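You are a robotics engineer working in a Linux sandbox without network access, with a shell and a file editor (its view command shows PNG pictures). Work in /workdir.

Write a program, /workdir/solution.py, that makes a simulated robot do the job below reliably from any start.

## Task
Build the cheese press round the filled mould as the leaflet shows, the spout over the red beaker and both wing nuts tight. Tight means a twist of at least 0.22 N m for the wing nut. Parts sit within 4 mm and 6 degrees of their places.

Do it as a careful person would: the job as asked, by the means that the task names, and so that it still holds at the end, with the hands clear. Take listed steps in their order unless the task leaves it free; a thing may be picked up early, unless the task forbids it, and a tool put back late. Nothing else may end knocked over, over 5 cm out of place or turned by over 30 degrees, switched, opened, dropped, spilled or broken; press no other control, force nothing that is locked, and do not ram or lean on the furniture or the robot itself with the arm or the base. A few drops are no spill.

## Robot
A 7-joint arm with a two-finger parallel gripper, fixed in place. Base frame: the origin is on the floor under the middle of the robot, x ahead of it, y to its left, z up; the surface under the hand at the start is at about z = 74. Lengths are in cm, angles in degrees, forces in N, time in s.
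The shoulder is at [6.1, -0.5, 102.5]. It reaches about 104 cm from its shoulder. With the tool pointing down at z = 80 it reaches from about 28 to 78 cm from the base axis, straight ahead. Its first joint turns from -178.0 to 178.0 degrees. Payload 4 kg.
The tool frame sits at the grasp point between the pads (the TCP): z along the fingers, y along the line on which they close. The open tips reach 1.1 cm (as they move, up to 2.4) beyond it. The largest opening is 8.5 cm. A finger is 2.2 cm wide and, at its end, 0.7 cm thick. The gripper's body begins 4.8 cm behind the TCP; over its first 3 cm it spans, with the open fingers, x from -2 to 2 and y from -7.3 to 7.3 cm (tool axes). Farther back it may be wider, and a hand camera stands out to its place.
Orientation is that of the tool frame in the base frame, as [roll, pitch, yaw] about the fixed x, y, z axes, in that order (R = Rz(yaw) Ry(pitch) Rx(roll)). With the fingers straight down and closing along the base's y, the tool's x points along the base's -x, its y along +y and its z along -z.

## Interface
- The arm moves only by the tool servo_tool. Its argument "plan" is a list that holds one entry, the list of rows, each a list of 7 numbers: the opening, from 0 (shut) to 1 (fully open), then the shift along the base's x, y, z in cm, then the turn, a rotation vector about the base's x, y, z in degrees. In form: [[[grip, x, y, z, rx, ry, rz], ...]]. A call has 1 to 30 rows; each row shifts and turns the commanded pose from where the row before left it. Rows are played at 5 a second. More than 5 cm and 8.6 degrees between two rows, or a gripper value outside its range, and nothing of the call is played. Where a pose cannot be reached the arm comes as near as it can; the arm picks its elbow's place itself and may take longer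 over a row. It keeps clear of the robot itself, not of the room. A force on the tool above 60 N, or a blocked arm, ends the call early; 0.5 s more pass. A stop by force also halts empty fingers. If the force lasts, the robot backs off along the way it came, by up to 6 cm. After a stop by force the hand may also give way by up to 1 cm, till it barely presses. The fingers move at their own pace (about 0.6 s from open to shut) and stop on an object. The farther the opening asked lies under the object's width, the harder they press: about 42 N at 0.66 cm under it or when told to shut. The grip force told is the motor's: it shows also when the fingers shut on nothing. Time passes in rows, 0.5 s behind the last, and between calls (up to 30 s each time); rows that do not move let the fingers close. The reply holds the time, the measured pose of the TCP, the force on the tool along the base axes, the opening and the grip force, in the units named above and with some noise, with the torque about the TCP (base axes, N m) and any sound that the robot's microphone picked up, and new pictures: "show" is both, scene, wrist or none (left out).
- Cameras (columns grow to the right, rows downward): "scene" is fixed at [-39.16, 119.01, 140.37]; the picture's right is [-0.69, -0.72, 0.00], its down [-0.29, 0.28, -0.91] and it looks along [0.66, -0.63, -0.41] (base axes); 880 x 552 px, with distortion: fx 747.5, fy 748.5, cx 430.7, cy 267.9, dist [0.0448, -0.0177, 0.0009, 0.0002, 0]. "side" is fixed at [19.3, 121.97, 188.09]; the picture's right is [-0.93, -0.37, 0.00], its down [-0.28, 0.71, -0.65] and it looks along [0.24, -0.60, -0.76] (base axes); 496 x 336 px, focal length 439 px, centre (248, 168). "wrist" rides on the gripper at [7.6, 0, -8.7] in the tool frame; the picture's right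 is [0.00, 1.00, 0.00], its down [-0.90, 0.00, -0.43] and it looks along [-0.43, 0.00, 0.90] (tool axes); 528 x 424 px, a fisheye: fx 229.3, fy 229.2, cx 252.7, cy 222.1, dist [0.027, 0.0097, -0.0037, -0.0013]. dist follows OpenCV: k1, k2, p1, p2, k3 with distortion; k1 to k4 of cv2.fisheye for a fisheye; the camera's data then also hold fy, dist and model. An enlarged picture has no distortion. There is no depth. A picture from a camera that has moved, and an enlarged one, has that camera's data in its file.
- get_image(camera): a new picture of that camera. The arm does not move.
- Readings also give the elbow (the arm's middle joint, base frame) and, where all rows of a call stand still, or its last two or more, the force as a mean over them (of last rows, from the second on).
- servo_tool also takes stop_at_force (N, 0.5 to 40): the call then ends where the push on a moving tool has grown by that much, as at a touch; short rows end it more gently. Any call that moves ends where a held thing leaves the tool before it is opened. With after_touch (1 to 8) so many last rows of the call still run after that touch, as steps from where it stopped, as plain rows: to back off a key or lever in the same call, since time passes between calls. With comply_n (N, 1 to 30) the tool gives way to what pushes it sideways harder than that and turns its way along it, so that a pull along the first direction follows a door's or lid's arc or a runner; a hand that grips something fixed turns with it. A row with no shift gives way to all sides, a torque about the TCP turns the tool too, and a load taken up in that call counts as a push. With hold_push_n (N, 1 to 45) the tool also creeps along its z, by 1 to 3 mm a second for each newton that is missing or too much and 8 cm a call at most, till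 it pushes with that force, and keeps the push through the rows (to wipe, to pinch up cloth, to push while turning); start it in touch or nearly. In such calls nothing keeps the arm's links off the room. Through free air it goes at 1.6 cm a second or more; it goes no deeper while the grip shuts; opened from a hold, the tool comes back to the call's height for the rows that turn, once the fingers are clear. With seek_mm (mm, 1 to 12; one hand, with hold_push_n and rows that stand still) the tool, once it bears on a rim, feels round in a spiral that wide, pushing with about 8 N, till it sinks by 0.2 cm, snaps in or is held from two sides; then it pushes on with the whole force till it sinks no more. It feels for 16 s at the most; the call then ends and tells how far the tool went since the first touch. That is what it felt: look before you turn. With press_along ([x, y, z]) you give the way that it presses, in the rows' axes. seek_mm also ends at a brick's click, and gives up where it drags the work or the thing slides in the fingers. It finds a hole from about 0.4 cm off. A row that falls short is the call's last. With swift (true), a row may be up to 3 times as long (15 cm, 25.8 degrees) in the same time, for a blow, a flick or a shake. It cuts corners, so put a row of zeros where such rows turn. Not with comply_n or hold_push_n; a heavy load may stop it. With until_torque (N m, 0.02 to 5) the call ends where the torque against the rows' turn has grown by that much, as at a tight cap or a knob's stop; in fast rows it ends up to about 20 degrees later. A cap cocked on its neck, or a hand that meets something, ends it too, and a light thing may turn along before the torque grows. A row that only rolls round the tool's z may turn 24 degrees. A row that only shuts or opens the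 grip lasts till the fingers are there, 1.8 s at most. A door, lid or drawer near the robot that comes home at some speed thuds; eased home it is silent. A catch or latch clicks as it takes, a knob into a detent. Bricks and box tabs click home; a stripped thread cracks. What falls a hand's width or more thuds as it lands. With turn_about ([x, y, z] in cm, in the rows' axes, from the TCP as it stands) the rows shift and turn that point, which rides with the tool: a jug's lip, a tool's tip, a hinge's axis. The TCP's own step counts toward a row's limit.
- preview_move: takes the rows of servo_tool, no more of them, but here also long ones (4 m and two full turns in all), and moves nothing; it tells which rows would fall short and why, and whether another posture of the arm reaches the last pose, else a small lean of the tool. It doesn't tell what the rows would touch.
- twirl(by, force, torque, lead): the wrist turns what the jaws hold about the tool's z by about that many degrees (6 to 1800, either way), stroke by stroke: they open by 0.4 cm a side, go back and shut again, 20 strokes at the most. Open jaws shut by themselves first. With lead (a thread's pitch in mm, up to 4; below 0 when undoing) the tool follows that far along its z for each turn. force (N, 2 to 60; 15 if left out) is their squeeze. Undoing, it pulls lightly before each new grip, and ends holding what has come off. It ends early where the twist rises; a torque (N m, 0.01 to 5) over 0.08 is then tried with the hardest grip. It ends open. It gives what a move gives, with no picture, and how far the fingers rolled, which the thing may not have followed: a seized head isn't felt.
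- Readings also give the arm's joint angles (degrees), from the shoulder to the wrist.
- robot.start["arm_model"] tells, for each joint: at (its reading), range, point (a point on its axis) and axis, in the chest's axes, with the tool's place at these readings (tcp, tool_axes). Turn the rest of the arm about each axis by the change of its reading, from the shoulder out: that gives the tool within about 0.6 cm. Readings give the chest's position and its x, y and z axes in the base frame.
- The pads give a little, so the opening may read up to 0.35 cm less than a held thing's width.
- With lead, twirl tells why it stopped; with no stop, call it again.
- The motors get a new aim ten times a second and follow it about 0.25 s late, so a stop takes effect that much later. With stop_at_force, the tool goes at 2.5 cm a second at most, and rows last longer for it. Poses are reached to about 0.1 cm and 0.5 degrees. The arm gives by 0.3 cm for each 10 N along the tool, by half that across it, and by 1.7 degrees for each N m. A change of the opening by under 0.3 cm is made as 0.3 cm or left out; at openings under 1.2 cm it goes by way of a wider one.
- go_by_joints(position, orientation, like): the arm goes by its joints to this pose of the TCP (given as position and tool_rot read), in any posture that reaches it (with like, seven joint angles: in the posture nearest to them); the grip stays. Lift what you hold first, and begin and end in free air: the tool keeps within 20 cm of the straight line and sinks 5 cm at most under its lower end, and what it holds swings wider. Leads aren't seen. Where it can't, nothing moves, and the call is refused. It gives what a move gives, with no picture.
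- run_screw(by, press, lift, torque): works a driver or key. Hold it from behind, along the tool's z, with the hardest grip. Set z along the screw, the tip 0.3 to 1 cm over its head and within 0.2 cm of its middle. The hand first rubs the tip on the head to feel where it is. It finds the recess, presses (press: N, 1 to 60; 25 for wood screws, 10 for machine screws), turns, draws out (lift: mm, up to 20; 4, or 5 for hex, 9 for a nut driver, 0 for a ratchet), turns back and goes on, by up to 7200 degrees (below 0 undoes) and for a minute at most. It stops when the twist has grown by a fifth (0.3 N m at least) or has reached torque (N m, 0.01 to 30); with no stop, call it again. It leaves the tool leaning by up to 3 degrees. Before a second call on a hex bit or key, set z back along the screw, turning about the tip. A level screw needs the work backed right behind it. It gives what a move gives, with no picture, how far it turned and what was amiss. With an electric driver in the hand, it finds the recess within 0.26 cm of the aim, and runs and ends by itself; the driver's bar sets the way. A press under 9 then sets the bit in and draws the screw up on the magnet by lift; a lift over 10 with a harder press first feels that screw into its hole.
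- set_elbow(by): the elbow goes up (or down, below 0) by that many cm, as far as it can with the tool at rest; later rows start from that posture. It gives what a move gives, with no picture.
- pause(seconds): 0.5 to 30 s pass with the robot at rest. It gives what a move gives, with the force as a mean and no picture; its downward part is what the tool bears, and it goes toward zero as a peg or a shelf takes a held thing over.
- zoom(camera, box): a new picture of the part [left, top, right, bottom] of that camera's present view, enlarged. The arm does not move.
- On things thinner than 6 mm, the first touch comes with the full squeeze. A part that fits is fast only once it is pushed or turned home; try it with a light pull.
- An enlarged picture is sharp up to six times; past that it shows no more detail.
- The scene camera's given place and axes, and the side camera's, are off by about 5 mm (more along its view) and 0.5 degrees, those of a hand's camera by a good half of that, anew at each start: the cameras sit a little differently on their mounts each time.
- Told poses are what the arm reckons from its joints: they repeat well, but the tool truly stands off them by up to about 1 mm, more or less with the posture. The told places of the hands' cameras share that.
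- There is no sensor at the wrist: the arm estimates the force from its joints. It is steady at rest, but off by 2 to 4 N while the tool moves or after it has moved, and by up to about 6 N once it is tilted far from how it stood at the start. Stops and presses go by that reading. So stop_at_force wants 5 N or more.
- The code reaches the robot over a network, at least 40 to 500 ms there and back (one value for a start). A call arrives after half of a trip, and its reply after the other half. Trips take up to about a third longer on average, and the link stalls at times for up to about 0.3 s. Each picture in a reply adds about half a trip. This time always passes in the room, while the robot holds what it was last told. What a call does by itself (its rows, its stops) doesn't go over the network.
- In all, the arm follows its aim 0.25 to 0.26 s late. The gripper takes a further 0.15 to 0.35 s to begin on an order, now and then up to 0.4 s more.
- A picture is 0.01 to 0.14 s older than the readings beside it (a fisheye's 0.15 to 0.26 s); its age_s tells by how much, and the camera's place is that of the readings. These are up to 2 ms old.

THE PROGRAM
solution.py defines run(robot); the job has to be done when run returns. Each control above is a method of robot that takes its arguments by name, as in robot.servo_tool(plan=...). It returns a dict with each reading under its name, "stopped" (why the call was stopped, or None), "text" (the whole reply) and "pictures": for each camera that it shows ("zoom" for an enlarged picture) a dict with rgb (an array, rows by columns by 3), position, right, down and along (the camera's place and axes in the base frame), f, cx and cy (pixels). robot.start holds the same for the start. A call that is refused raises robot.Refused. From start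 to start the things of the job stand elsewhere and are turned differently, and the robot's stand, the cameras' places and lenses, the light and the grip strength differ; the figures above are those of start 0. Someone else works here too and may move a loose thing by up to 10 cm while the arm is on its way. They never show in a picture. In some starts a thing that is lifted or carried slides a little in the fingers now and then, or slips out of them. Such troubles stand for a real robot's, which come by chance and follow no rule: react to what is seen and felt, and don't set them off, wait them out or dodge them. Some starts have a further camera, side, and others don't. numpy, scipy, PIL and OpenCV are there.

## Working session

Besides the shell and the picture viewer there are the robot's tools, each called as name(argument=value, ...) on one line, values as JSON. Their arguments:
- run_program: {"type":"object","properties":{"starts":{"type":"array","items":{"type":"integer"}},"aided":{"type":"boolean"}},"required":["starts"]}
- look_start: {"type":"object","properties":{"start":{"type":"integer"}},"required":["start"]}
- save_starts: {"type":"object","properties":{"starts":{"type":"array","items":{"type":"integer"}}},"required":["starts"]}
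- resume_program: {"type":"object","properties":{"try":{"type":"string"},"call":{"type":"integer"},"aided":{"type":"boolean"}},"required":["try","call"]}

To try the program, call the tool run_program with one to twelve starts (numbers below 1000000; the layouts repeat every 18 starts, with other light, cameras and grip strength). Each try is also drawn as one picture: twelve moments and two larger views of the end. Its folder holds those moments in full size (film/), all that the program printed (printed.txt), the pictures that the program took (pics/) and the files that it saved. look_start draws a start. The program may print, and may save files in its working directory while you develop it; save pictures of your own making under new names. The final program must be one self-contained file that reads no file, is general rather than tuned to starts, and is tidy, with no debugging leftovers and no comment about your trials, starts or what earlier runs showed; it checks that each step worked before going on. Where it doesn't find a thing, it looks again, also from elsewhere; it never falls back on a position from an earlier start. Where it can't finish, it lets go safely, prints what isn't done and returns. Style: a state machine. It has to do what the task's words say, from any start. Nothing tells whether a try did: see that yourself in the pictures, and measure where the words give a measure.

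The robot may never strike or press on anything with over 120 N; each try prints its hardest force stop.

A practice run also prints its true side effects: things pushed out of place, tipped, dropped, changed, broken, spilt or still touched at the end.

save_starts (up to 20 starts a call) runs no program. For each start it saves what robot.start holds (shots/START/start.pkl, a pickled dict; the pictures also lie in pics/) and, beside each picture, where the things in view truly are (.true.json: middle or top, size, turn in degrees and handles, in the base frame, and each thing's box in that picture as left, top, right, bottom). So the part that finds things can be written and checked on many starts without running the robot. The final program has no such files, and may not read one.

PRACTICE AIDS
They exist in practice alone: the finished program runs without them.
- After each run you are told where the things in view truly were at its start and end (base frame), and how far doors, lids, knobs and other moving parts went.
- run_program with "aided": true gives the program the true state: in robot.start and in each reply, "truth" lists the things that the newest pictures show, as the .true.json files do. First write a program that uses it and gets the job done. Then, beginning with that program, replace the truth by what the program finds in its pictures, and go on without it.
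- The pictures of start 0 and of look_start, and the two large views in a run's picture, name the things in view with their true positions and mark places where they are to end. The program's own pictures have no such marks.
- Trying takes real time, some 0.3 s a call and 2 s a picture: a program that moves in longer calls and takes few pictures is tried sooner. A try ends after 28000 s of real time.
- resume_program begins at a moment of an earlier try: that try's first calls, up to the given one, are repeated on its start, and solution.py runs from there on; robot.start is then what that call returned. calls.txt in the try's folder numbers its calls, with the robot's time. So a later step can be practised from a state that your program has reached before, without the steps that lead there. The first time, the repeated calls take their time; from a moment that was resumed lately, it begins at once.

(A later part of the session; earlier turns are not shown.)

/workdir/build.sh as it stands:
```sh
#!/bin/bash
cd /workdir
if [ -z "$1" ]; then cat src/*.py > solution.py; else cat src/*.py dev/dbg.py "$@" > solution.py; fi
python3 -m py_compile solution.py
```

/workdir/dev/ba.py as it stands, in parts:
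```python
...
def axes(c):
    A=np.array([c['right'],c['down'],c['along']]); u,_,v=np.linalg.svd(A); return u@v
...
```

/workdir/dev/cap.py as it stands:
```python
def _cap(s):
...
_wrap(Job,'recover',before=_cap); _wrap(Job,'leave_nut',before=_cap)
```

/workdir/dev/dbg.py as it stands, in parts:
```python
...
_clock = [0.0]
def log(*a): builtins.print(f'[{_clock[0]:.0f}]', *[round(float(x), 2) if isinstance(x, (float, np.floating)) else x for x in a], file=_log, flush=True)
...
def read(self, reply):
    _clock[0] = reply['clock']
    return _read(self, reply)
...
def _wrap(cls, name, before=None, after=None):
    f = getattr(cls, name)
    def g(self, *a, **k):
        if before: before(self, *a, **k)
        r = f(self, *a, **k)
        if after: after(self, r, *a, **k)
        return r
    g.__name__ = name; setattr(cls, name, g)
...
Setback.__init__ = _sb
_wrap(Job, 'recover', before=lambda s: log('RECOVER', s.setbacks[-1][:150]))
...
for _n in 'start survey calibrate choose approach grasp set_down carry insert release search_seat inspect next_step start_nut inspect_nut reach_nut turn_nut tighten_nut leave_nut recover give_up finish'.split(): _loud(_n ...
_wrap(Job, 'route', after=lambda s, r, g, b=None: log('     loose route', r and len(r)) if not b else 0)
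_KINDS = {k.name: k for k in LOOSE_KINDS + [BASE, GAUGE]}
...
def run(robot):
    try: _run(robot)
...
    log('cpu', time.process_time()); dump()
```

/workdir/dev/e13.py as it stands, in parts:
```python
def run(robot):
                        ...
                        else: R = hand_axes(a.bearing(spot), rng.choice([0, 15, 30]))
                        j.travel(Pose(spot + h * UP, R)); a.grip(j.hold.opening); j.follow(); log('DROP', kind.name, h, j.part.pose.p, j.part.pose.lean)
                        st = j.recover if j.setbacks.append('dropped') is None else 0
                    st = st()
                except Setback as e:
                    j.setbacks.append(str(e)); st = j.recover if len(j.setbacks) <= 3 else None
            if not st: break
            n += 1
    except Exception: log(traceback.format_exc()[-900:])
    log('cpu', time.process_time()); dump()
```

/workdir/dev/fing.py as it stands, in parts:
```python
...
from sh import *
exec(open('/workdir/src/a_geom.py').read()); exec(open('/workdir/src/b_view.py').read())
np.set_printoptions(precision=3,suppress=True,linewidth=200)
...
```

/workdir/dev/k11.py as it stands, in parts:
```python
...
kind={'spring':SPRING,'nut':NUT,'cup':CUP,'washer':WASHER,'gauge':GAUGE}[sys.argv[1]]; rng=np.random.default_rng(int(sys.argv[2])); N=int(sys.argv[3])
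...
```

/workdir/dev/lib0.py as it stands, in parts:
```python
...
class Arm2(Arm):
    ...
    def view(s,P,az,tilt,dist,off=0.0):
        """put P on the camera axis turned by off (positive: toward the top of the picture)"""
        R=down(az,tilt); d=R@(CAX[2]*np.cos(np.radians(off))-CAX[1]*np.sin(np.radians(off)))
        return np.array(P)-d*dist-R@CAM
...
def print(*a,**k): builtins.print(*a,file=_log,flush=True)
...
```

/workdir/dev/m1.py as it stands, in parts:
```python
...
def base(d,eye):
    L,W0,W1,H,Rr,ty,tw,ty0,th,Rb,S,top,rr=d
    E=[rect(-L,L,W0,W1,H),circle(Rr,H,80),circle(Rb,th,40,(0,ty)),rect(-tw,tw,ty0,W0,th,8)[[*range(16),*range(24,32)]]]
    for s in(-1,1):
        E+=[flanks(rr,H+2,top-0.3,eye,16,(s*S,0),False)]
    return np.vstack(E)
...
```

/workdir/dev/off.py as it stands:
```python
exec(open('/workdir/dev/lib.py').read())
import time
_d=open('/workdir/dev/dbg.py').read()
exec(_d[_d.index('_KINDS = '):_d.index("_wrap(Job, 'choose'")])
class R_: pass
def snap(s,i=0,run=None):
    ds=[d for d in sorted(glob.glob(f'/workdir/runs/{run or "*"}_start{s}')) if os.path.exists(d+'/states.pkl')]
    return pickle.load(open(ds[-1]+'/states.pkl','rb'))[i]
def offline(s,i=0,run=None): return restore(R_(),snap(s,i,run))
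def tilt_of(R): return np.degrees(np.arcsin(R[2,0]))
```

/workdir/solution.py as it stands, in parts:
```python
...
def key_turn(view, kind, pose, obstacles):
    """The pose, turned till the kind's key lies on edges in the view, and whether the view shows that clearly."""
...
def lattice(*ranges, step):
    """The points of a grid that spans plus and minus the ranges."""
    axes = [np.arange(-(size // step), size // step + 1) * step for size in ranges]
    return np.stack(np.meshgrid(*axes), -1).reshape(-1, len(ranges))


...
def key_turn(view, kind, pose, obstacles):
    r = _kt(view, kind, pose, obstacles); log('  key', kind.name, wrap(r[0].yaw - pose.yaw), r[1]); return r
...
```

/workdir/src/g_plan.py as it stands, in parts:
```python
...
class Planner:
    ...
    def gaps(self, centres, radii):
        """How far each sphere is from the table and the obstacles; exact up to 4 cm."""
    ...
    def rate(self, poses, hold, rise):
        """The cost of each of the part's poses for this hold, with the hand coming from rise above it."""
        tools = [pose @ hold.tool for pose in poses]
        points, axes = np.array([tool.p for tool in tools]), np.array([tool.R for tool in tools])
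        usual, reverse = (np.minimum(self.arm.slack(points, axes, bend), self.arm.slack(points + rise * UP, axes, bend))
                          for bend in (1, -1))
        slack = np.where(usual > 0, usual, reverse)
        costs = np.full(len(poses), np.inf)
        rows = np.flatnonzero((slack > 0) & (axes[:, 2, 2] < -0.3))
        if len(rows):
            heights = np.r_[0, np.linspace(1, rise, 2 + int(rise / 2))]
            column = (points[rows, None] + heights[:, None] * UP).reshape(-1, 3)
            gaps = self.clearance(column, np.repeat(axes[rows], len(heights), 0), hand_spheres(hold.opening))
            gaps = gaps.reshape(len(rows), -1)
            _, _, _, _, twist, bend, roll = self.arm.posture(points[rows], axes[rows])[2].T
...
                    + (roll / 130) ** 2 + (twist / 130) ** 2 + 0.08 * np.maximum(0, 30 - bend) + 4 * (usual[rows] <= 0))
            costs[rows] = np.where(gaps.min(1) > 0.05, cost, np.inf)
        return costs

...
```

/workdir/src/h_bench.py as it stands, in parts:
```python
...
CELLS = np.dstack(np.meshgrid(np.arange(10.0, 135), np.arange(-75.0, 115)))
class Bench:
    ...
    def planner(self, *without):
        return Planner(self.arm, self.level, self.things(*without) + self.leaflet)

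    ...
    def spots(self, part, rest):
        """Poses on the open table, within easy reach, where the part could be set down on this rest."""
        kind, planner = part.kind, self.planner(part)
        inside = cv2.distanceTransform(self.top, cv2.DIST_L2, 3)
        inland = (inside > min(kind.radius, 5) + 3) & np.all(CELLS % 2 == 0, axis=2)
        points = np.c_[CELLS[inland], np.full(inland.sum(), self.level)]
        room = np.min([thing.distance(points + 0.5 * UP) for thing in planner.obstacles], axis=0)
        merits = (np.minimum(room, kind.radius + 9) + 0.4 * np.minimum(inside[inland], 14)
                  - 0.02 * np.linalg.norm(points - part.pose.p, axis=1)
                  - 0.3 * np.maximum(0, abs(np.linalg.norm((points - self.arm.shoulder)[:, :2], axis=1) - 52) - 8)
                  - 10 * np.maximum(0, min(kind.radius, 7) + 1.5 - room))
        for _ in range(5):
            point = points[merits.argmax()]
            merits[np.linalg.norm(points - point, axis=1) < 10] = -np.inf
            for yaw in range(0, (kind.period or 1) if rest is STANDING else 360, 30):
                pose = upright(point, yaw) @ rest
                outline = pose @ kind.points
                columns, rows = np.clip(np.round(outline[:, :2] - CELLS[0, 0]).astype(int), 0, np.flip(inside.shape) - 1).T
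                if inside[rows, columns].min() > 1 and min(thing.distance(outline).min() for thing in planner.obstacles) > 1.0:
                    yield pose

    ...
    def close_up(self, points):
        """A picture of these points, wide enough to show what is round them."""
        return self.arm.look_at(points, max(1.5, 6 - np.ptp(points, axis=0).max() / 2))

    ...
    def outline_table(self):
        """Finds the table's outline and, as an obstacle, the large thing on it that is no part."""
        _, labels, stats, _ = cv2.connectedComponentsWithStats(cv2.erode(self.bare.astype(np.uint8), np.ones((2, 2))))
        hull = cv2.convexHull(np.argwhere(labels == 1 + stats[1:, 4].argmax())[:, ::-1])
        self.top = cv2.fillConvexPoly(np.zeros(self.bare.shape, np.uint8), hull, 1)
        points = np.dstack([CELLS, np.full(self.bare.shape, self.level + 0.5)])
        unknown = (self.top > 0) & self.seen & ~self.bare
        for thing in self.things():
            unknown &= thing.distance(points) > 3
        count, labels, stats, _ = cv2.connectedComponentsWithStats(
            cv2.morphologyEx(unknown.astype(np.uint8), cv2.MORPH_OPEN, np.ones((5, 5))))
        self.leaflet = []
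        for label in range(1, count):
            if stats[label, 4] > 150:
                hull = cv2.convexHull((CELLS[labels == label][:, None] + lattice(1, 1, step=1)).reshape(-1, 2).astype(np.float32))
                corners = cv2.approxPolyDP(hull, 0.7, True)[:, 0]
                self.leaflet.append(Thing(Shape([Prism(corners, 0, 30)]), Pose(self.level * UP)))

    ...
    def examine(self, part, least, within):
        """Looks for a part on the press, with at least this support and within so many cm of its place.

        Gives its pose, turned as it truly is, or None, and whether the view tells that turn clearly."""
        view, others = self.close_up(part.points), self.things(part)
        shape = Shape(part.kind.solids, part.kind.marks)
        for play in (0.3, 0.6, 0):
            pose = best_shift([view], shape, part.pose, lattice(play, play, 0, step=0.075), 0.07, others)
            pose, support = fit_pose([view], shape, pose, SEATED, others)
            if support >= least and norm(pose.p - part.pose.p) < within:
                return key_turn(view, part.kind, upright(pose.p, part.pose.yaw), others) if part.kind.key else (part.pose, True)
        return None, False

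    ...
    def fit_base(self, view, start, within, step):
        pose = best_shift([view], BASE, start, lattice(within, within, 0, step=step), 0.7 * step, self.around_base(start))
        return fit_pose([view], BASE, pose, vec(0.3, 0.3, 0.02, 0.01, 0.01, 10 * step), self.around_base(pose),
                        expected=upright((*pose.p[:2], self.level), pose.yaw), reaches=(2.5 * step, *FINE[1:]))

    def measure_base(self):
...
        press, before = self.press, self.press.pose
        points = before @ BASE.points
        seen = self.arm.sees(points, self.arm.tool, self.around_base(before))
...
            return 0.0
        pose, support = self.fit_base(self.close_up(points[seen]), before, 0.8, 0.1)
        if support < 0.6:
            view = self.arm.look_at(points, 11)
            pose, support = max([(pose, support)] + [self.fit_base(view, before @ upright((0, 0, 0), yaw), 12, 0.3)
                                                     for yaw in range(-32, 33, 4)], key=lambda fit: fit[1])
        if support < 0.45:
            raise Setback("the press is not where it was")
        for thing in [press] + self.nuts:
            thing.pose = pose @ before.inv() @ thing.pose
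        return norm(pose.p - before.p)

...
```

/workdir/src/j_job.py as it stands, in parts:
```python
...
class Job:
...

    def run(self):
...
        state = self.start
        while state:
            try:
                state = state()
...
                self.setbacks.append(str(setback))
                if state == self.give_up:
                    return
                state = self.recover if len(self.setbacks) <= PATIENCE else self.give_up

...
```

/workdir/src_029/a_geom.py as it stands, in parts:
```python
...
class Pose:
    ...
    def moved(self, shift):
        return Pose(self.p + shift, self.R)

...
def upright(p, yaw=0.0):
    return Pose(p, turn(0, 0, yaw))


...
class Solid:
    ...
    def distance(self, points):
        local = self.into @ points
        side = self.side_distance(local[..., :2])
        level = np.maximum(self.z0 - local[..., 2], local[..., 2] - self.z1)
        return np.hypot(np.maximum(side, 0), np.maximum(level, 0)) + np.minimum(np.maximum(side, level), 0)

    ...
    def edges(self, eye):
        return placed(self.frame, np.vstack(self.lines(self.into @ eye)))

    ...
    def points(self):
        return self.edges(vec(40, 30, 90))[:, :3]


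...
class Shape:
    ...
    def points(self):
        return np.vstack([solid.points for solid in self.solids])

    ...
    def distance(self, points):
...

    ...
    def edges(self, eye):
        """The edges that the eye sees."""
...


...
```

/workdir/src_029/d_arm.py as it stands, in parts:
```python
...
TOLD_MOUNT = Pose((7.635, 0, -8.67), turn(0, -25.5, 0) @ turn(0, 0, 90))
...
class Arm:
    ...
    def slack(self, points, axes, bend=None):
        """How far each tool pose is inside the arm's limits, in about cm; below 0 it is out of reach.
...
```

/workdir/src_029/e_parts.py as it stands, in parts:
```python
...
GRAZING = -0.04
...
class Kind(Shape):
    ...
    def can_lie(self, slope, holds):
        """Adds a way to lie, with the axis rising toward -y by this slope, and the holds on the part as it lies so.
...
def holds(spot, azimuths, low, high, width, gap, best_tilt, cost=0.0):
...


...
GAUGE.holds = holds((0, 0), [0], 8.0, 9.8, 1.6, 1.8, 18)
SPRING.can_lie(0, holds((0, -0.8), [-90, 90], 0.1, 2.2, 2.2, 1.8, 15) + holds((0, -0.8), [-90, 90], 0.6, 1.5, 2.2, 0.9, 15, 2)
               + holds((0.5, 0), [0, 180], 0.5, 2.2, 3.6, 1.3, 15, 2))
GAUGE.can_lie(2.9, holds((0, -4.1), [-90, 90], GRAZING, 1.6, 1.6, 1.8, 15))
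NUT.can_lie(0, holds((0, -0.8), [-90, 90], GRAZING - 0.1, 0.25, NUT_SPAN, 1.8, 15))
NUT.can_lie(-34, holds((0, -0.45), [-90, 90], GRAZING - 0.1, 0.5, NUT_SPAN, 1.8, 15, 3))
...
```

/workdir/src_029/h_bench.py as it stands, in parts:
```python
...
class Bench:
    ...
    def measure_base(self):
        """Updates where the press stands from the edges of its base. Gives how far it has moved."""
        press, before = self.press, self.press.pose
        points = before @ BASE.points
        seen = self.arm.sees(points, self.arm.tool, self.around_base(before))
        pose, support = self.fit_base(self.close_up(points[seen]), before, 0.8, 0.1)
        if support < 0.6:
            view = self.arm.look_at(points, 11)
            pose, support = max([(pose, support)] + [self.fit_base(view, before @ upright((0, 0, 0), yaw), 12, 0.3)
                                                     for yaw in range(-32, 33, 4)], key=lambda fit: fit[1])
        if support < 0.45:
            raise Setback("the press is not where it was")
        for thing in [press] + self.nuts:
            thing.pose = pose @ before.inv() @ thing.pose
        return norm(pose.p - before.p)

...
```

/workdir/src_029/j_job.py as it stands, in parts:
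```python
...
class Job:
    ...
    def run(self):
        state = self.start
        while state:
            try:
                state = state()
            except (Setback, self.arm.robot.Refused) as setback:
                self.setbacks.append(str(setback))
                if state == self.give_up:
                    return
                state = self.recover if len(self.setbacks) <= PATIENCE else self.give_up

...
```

```bash
cd /workdir && python3 - <<'E'
def sub(f,a,b):
    s=open(f).read(); assert s.count(a)==1,(f,a,s.count(a)); open(f,'w').write(s.replace(a,b))
sub('src/h_bench.py','''        """Updates where the press stands from the edges of its base. Gives how far it has moved."""
''','''        """Updates where the press stands from the edges of its base, if they are in view. Gives how far it has moved."""
''')
sub('src/h_bench.py','''        pose, support = self.fit_base(self.close_up(points[seen]), before, 0.8, 0.1)
''','''        if seen.sum() < 15:
            return 0.0
        pose, support = self.fit_base(self.close_up(points[seen]), before, 0.8, 0.1)
''')
sub('src/g_plan.py','''            cost = (5 * np.maximum(0, 1.1 - gaps[:, 1:].min(1)) + 0.4 * np.maximum(0, 3 - slack[rows])
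''','''            blind = axes[rows, 2] @ TOLD_MOUNT.R[:, 2] > -0.4
            cost = (5 * np.maximum(0, 1.1 - gaps[:, 1:].min(1)) + 0.4 * np.maximum(0, 3 - slack[rows]) + 12 * blind
''')
sub('src/j_job.py','''    def run(self):
        state = self.start
''','''    def run(self):
        """Whatever ends a state early counts as a setback, be it a check, a refused call or a failed reckoning."""
        state = self.start
''')
sub('src/j_job.py','''            except (Setback, self.arm.robot.Refused) as setback:
''','''            except Exception as setback:
''')
sub('dev/dbg.py','''_wrap(Job, 'recover', before=lambda s: log('RECOVER', s.setbacks[-1][:150]))
''','''_wrap(Job, 'recover', before=lambda s: log('RECOVER', s.setbacks[-1][:150]))
def _loud(name):
    f = getattr(Job, name)
    def g(self):
        try: return f(self)
        except Setback: raise
        except Exception: log('EXCEPTION', traceback.format_exc()[-900:]); raise
    g.__name__ = name; setattr(Job, name, g)
for _n in 'start survey calibrate choose approach grasp set_down carry insert release search_seat inspect next_step start_nut inspect_nut reach_nut turn_nut tighten_nut leave_nut recover give_up finish'.split(): _loud(_n)
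''')
open('dev/cap.py','w').write('''def _cap(s):
    if _clock[0]>2300: raise KeyboardInterrupt('time cap')
_wrap(Job,'recover',before=_cap); _wrap(Job,'leave_nut',before=_cap)
''')
sub('dev/dbg.py','''    except Exception: log(traceback.format_exc()[-900:])
    log('cpu\'''','''    except BaseException: log(traceback.format_exc()[-900:])
    log('cpu\'''')
E
./build.sh dev/cap.py && python3 dev/k11.py gauge 1 14
```

```text
54 [72. -7. 74.] gauge holder NONE 0s
59 [61.  4. 74.] press w1.6/1.8 t-14 sl-0 l87>87 | w1.6/1.8 t-22 sl-0 l87>0 2s
56 [ 47. -11.  74.] gauge holder NONE 0s
57 [ 70. -14.  74.] gauge holder NONE 0s
54 [68. -5. 74.] gauge holder NONE 0s
55 [62. -4. 74.] gauge holder NONE 0s
65 [58. 14. 74.] press NONE 0s
54 [55. 12. 74.] press NONE 0s
56 [ 60. -14.  74.] gauge holder w1.6/1.8 t-22 sl-0 l87>0 0s
65 [69. 11. 74.] press NONE 0s
61 [ 71. -13.  74.] gauge holder NONE 0s
65 [55. 11. 74.] press NONE 0s
59 [66.  1. 74.] press NONE 0s
54 [53.  4. 74.] press NONE 0s
```

```bash
cd /workdir && for d in runs/02[25789]_start*; do n=$(grep -a -c "SETBACK.*held thing left" $d/log.txt); m=$(grep -a "SETBACK found no way" $d/log.txt | head -1); [ -n "$m" -o "$n" != 0 ] && echo "${d#runs/} slips $n $m"; done; cat dev/k12.py | head -30; python3 dev/k12.py | tail -40 | cut -c1-160
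```

```text
022_start18 slips 2 
022_start21 slips 0 [294] SETBACK found no way to carry the pressure bar
022_start23 slips 1 
022_start24 slips 1 
022_start25 slips 1 [304] SETBACK found no way to carry the pressure bar
025_start37 slips 2 
025_start45 slips 0 [1121] SETBACK found no way to carry the wing nut
025_start47 slips 3 
027_start54 slips 1 
027_start55 slips 1 
027_start56 slips 2 
027_start63 slips 2 
027_start66 slips 2 
027_start68 slips 2 
027_start71 slips 1 
029_start76 slips 3 
029_start84 slips 1 
029_start87 slips 1 
029_start88 slips 1 [645] SETBACK found no way to carry the spring
exec(open('/workdir/dev/off.py').read())
import re
for d in sorted(glob.glob('/workdir/runs/02[257]_start*')):
    L=open(d+'/log.txt',errors='ignore').read().split('\n'); St=pickle.load(open(d+'/states.pkl','rb')); j=restore(R_(),St[0]); P=j.bench.press; n=0
    for i,l in enumerate(L):
        if 'STOP' in l and 'left the tool' in l:
            k=max(x for x in range(i) if '==' in L[x]); name=L[k].split('== ')[1].split(' cost')[0]
            if name.startswith('nut span'): continue
            q=np.array(l[l.rindex('[')+1:l.rindex(']')].split(),float)
            m=j.arm.robot.start['arm_model']; T=Pose(m['tcp']); 
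            for a in range(6,-1,-1):
                Rr=turn(*(np.array(m['axis'][a])*(q[a]-m['at'][a]))); T=Pose(Rr@(T.p-m['point'][a])+m['point'][a])
            tcp=T.p+j.arm.robot.start['chest position']
            ap=[x for x in L[k:i] if 'fit approach' in x or 'fit measure ' in x]; src=vec(*re.search(r'sup \S+ \[(.*?)\]',ap[-1])[1].split()) if ap else tcp
            g=[float(x[1:x.index(']')]) for x in L[k:i] if ' grip ' in x]
            print(d[-11:],name,'row',l.split('row ')[1].split(':')[0],'dt',float(l[1:l.index(']')])-g[-1] if g else None,'h',round(tcp[2]-74),'from src',round(norm((tcp-src)[:2])),'to base',round(float(Thing(BASE,P.pose).distance(vec(*tcp[:2],75)[None])[0]),1))
022_start18 washer row 6 dt 1.0 h 7 from src 0 to base 7.1
022_start18 wing nut row 6 dt 3.0 h 7 from src 2 to base 7.1
022_start23 spring row 4 dt 6.0 h 11 from src 10 to base 36.0
022_start24 wing nut row 6 dt 2.0 h 7 from src 0 to base 20.4
022_start25 gauge rod row 5 dt 2.0 h 15 from src 1 to base 22.4
025_start37 wing nut row 18 dt 7.0 h 10 from src 32 to base 12.4
025_start37 wing nut row 5 dt 5.0 h 14 from src 10 to base 15.2
025_start47 beaker row 6 dt 2.0 h 8 from src 1 to base 26.2
025_start47 wing nut row 18 dt 8.0 h 30 from src 40 to base -1.0
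025_start47 wing nut row 16 dt 6.0 h 11 from src 16 to base 8.8
027_start54 mould row 6 dt 1.0 h 11 from src 5 to base 13.6
027_start55 wing nut row 15 dt 6.0 h 9 from src 30 to base 9.3
027_start56 pan row 6 dt 4.0 h 18 from src 7 to base 19.9
027_start56 washer row 9 dt 7.0 h 17 from src 20 to base 7.2
027_start63 follower row 5 dt 2.0 h 8 from src 1 to base 23.3
027_start63 spring row 6 dt 1.0 h 8 from src 1 to base 28.1
027_start66 spring row 12 dt 7.0 h 23 from src 21 to base -0.5
027_start66 wing nut row 6 dt 12.0 h 4 from src 16 to base 14.9
027_start66 wing nut row 6 dt 1.0 h 6 from src 3 to base 17.7
027_start68 pressure bar row 5 dt 1.0 h 7 from src 0 to base 5.0
027_start68 washer row 3 dt 6.0 h 12 from src 5 to base 16.5
027_start71 wing nut row 7 dt 6.0 h 17 from src 11 to base 26.7
```

```bash
cd /workdir && python3 - <<'E'
def sub(f,a,b):
    s=open(f).read(); assert s.count(a)==1,(f,a,s.count(a)); open(f,'w').write(s.replace(a,b))
sub('src/e_parts.py','''GAUGE.can_lie(2.9, holds((0, -4.1), [-90, 90], GRAZING, 1.6, 1.6, 1.8, 15))
''','''GAUGE.can_lie(2.9, holds((0, -4.1), [-90, 90], GRAZING, 1.6, 1.6, 1.8, 0)
              + [hold for y in (-1.5, 1, 4) for hold in holds((0, y), [-90, 90], GRAZING, 0.8, 0.74, 1.2, 15, 2 + y / 2)])
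''')
E
./build.sh dev/cap.py && python3 dev/k11.py gauge 1 14; python3 dev/resume.py 29 76 30 && ./build.sh dev/res.py
```

```text
54 [72. -7. 74.] gauge holder w0.7/1.2 t18 sl-0 l87>87 | w1.6/1.8 t-22 sl-0 l87>0 5s
59 [61.  4. 74.] press w1.6/1.8 t-14 sl-0 l87>87 | w1.6/1.8 t-22 sl-0 l87>0 4s
56 [ 47. -11.  74.] gauge holder w0.7/1.2 t18 sl-0 l87>87 | w1.6/1.8 t-22 sl-0 l87>0 8s
57 [ 70. -14.  74.] gauge holder w0.7/1.2 t18 sl-0 l87>87 | w1.6/1.8 t-22 sl-0 l87>0 5s
54 [68. -5. 74.] gauge holder w0.7/1.2 t18 sl-0 l87>87 | w1.6/1.8 t-22 sl-0 l87>0 4s
55 [62. -4. 74.] gauge holder w0.7/1.2 t18 sl-0 l87>87 | w1.6/1.8 t-22 sl-0 l87>0 8s
65 [58. 14. 74.] press w0.7/1.2 t18 sl-0 l87>87 | w1.6/1.8 t-22 sl-0 l87>0 4s
54 [55. 12. 74.] press NONE 1s
56 [ 60. -14.  74.] gauge holder w1.6/1.8 t-22 sl-0 l87>0 1s
65 [69. 11. 74.] press NONE 1s
61 [ 71. -13.  74.] gauge holder w0.7/1.2 t18 sl-0 l87>87 | w1.6/1.8 t-22 sl-0 l87>0 6s
65 [55. 11. 74.] press w0.7/1.2 t18 sl-0 l87>87 | w1.6/1.8 t-22 sl-0 l87>0 7s
59 [66.  1. 74.] press NONE 1s
54 [53.  4. 74.] press w0.7/1.2 t18 sl-0 l87>87 | w1.6/1.8 t-22 sl-0 l87>0 9s
/workdir/runs/029_start76 gauge rod 1623.7 call 904 [['904', '1623.7', 's', 'servo_tool'], ['905', '1623.9', 's', 'zoom']]
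```

resume_program(try="029_start76", call=904)

```text
start 76: the program ran to its end; ended at 1724 s after 50 calls; force stops 0; side effects: none; picture: runs/030_start76/film.png
truly, at the start (base frame, cm): cheese press base middle [58.7, 24.6, 85.6], turned -88.0 degrees; whey beaker middle [67.4, 71.5, 75.8], turned 54.0 degrees; whey pan middle [68.1, 53.4, 75.1], turned 132.0 degrees; draining plate middle [45.5, 69.3, 76.1], turned 40.0 degrees; filled cheese mould middle [43.1, 49.6, 77.3], turned -87.0 degrees; cheese follower middle [71.8, -17.4, 75.8], turned 171.0 degrees; pusher block middle [40.6, 24.3, 75.7], turned -121.0 degrees; pressure bar middle [56.1, 6.6, 74.9], turned 1.0 degrees; top bar middle [62.2, -1.9, 74.8], turned -4.0 degrees; gauge rod middle [53.4, -14.2, 79.4], turned -77.0 degrees; spring cup middle [38.1, -13.9, 74.6], turned 160.0 degrees; press spring middle [63.7, -8.1, 75.8], turned -50.0 degrees; thick washer middle [48.1, -26.0, 74.4], turned 155.0 degrees; spring cup middle [62.6, -29.1, 74.6], turned -167.0 degrees; press spring middle [41.2, -22.7, 75.8], turned 147.0 degrees; thick washer middle [37.2, 12.1, 74.4], turned 71.0 degrees
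truly, at the end (base frame, cm): cheese press base middle [58.8, 24.6, 85.6], turned -88.0 degrees; whey beaker middle [50.4, 24.2, 76.7], turned -16.0 degrees; whey pan middle [60.9, 24.7, 79.4], turned -91.0 degrees; draining plate middle [62.8, 24.8, 80.7], turned -88.0 degrees; filled cheese mould middle [62.8, 24.9, 82.6], turned -113.0 degrees; cheese follower middle [62.9, 24.9, 85.3], turned -156.0 degrees; pusher block middle [62.9, 24.9, 86.4], turned -60.0 degrees; pressure bar middle [62.5, 24.7, 89.0], turned 92.0 degrees; top bar middle [62.5, 24.7, 94.5], turned 92.0 degrees; gauge rod middle [62.4, 24.8, 93.0], turned -174.0 degrees; spring cup middle [62.9, 14.7, 90.5], turned -61.0 degrees; press spring middle [62.0, 34.6, 91.9], turned 36.0 degrees; thick washer middle [62.1, 34.7, 95.7], turned -81.0 degrees; spring cup middle [62.1, 34.7, 90.4], turned -149.0 degrees; press spring middle [63.0, 14.8, 92.0], turned -84.0 degrees; thick washer middle [63.0, 14.7, 95.8], turned -26.0 degrees
The press is built; the wing nuts withstood 0.55 0.43 N m.
```

```bash
cd /workdir && cut -c1-150 runs/030_start76/log.txt | head -60
```

```text
[1624] == gauge rod cost 11.6 tilt -6 az 257->60 lean 87>87 w1.6
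[1642]      q [  1  43   2  92 -11  44 -95] [  0  43   0  92  -9  44 -97] 1
[1642]   fit approach gauge rod #0 sup 0.72 [55.86 -5.67 74.33] yaw 167.01 lean 87.1
[1649]   feel short 0.0 off mm [ 0.69  0.51 -0.51] F [-4.3  1.6 -1.6]
[1650]   grip 0.6 1.59 23.6
[1652]   fit measure_held gauge rod #1 sup 0.87 [55.82 -5.59 78.17] yaw 166.52 lean 86.2
[1652]   fit measure_held gauge rod #1 sup 0.84 [55.82 -5.59 78.1 ] yaw 166.53 lean 85.6
[1652]     held d [0.06 0.01 0.03] [ 0.02 -1.13  0.6 ]
[1660]      q [-22  47 -34  94  35  53  33] [-2 41  0 95  5 46 58] 1
[1660]   fit measure_held gauge rod #2 sup 0.87 [58.44  4.16 78.25] yaw -29.88 lean 87.2
[1660]   fit measure_held gauge rod #2 sup 0.86 [58.44  4.17 78.19] yaw -29.87 lean 86.7
[1660]     held d [0.07 0.01 0.03] [ 0.02 -1.31  0.49]
[1663]   feel short 0.0 off mm [ 0.21 -0.3  -0.26] F [-1.9 -1.1 -0.6]
[1665]   feel short 0.26 off mm [0.31 0.1  2.64] F [-3.2 -0.8  1.9]
[1669] == gauge rod cost 2.8 tilt -22 az 240->-27 lean 87>0 w1.6
[1679]      q [-24  39  -7 106 -31  34 -76] [-19  39   0 107 -38  36 -70] 1
[1679]   fit approach gauge rod #3 sup 0.82 [58.5   4.38 74.33] yaw -29.77 lean 87.1
[1686]   feel short 0.0 off mm [0.1  0.32 0.44] F [-3.8 -0.9  0.7]
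[1687]   grip 0.6 1.56 26.1
[1689]   fit measure_held gauge rod #4 sup 0.99 [58.42  4.2  78.3 ] yaw -29.87 lean 86.2
[1689]   fit measure_held gauge rod #4 sup 0.99 [58.42  4.19 78.31] yaw -29.87 lean 86.2
[1689]     held d [-0.  0. -0.] [0.05 0.81 0.1 ]
[1699]      q [  50   33    2   91   74   64 -117] [  50   33    0   91   74   65 -118] 2
[1699]   fit measure_held gauge rod #5 sup 0.97 [64.08 23.81 96.74] yaw 62.97 lean 0.4
[1699]   fit measure_held gauge rod #5 sup 0.97 [64.07 23.81 96.75] yaw 62.97 lean 0.4
[1699]     held d [ 0. -0.  0.] [0.06 0.77 0.11]
[1699]   fit measure_mouth mouth #6 sup 0.65 [-0.04  0.09  0.  ] yaw 0.00 lean 0.0
[1702]      q [  53   33    1   92   73   67 -119] [  52   33    0   92   74   68 -119] 1
[1709]   feel short 0.0 off mm [ 0.61 -0.68 -0.24] F [-2.2 -0.5  0.4]
[1716]   feel short 0.0 off mm [ 0.11 -0.58  0.06] F [-3.7  2.4  0.4]
[1720]   fit examine part #7 sup 1.00 [62.23 24.8  88.22] yaw 62.60 lean 0.2
[1720]      loose route 1
[1723] FINISHED [0.55, 0.43]
[1723] scene shot 8
[1723] cpu 19.41
```

View /workdir/runs/030_start76/film.png

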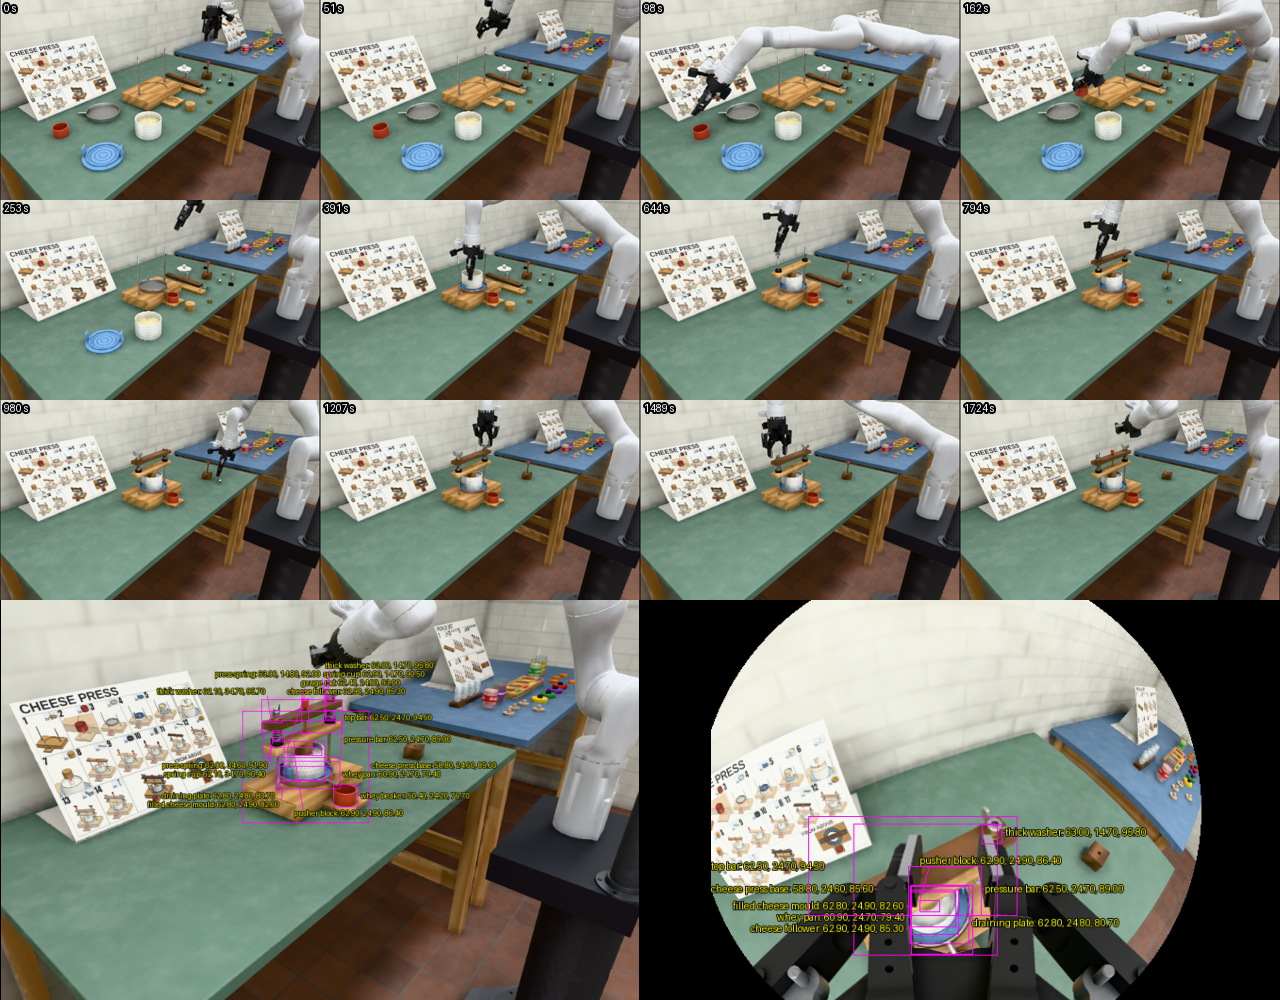

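```bash
cd /workdir && ./build.sh && awk 'length>124{print FILENAME": "FNR": "length}' src/*.py; python3 - <<'E'
import ast,re
s=open('/workdir/solution.py').read(); t=ast.parse(s)
names=[n.name for n in ast.walk(t) if isinstance(n,(ast.FunctionDef,ast.ClassDef))]+[x.id for n in t.body if isinstance(n,ast.Assign) for tg in n.targets for x in ast.walk(tg) if isinstance(x,ast.Name)]
print('unused:',[n for n in set(names) if len(re.findall(r'\b'+n+r'\b',s))<2])
print([l for l in s.split('\n') if re.search(r'open\(|pickle|print\(|truth|DEV',l)])
E
head -12 solution.py; wc -l solution.py
```

```text
src/e_parts.py: 165: 126
src/h_bench.py: 57: 127
src/h_bench.py: 179: 130
src/h_bench.py: 206: 128
unused: ['__matmul__']
['    def footprint(self, rest):', '                      for rest in [STANDING] + kind.lying if 0.3 < area / kind.footprint(rest) < 4.5]', '        print("Not done:", ", ".join(undone) or "taking the hand clear", "- the last trouble:", self.setbacks[-1])', '        print("The press is built; the wing nuts withstood", *(f"{nut.twist:.2f}" for nut in self.bench.nuts), "N m.")']
from contextlib import suppress
from functools import cached_property, lru_cache

import cv2
import numpy as np
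from scipy.sparse.csgraph import dijkstra
from scipy.spatial.transform import Rotation

UP = np.array([0.0, 0.0, 1.0])


# ---------------------------------------------------------------- geometry
1956 solution.py
```

```bash
cd /workdir && python3 - <<'E'
def sub(f,a,b):
    s=open(f).read(); assert s.count(a)==1,(f,a,s.count(a)); open(f,'w').write(s.replace(a,b))
sub('src/a_geom.py','from contextlib import suppress\n','''"""Builds the cheese press round the filled mould, in the order of its leaflet.

The hand's camera finds each part by fitting a model of its edges. A planner picks the hold and the route, the part
is measured again in the fingers, felt into its place and looked at there. The wing nuts are turned down by turns
till each withstands the twist that is asked. The state machine, Job, stands at the end of the file.

Lengths are in cm, angles in degrees, forces in N and twists in N m.
"""
from contextlib import suppress
''')
sub('src/e_parts.py','''SPRING.can_lie(0, holds((0, -0.8), [-90, 90], 0.1, 2.2, 2.2, 1.8, 15) + holds((0, -0.8), [-90, 90], 0.6, 1.5, 2.2, 0.9, 15, 2)
''','''SPRING.can_lie(0, holds((0, -0.8), [-90, 90], 0.1, 2.2, 2.2, 1.8, 15)
               + holds((0, -0.8), [-90, 90], 0.6, 1.5, 2.2, 0.9, 15, 2)
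''')
sub('src/h_bench.py','''                if inside[rows, columns].min() > 1 and min(thing.distance(outline).min() for thing in planner.obstacles) > 1.0:
''','''                gap = min(thing.distance(outline).min() for thing in planner.obstacles)
                if inside[rows, columns].min() > 1 and gap > 1.0:
''')
sub('src/h_bench.py','''                hull = cv2.convexHull((CELLS[labels == label][:, None] + lattice(1, 1, step=1)).reshape(-1, 2).astype(np.float32))
                corners = cv2.approxPolyDP(hull, 0.7, True)[:, 0]
''','''                cells = (CELLS[labels == label][:, None] + lattice(1, 1, step=1)).reshape(-1, 2)
                corners = cv2.approxPolyDP(cv2.convexHull(cells.astype(np.float32)), 0.7, True)[:, 0]
''')
sub('src/h_bench.py','''                return key_turn(view, part.kind, upright(pose.p, part.pose.yaw), others) if part.kind.key else (part.pose, True)
''','''                if part.kind.key:
                    return key_turn(view, part.kind, upright(pose.p, part.pose.yaw), others)
                return part.pose, True
''')
E
./build.sh dev/cap.py && timeout 100 python3 dev/k11.py spring 1 2 && ./build.sh && rm -rf src_031 && cp -r src src_031 && cp solution.py dev/final_031.py && tail -3 solution.py
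```

```text
54 [61. -9. 75.] gauge holder w2.2/1.8 t-22 sl0 l90>0 | w2.2/1.8 t26 sl0 l0>0 2s
59 [70.  3. 75.] press w3.6/1.3 t-19 sl-0 l90>90 | w2.2/1.8 t50 sl0 l90>0 | w2.2/1.8 t26 sl0 l0>0 16s

def run(robot):
    Job(robot).run()
```

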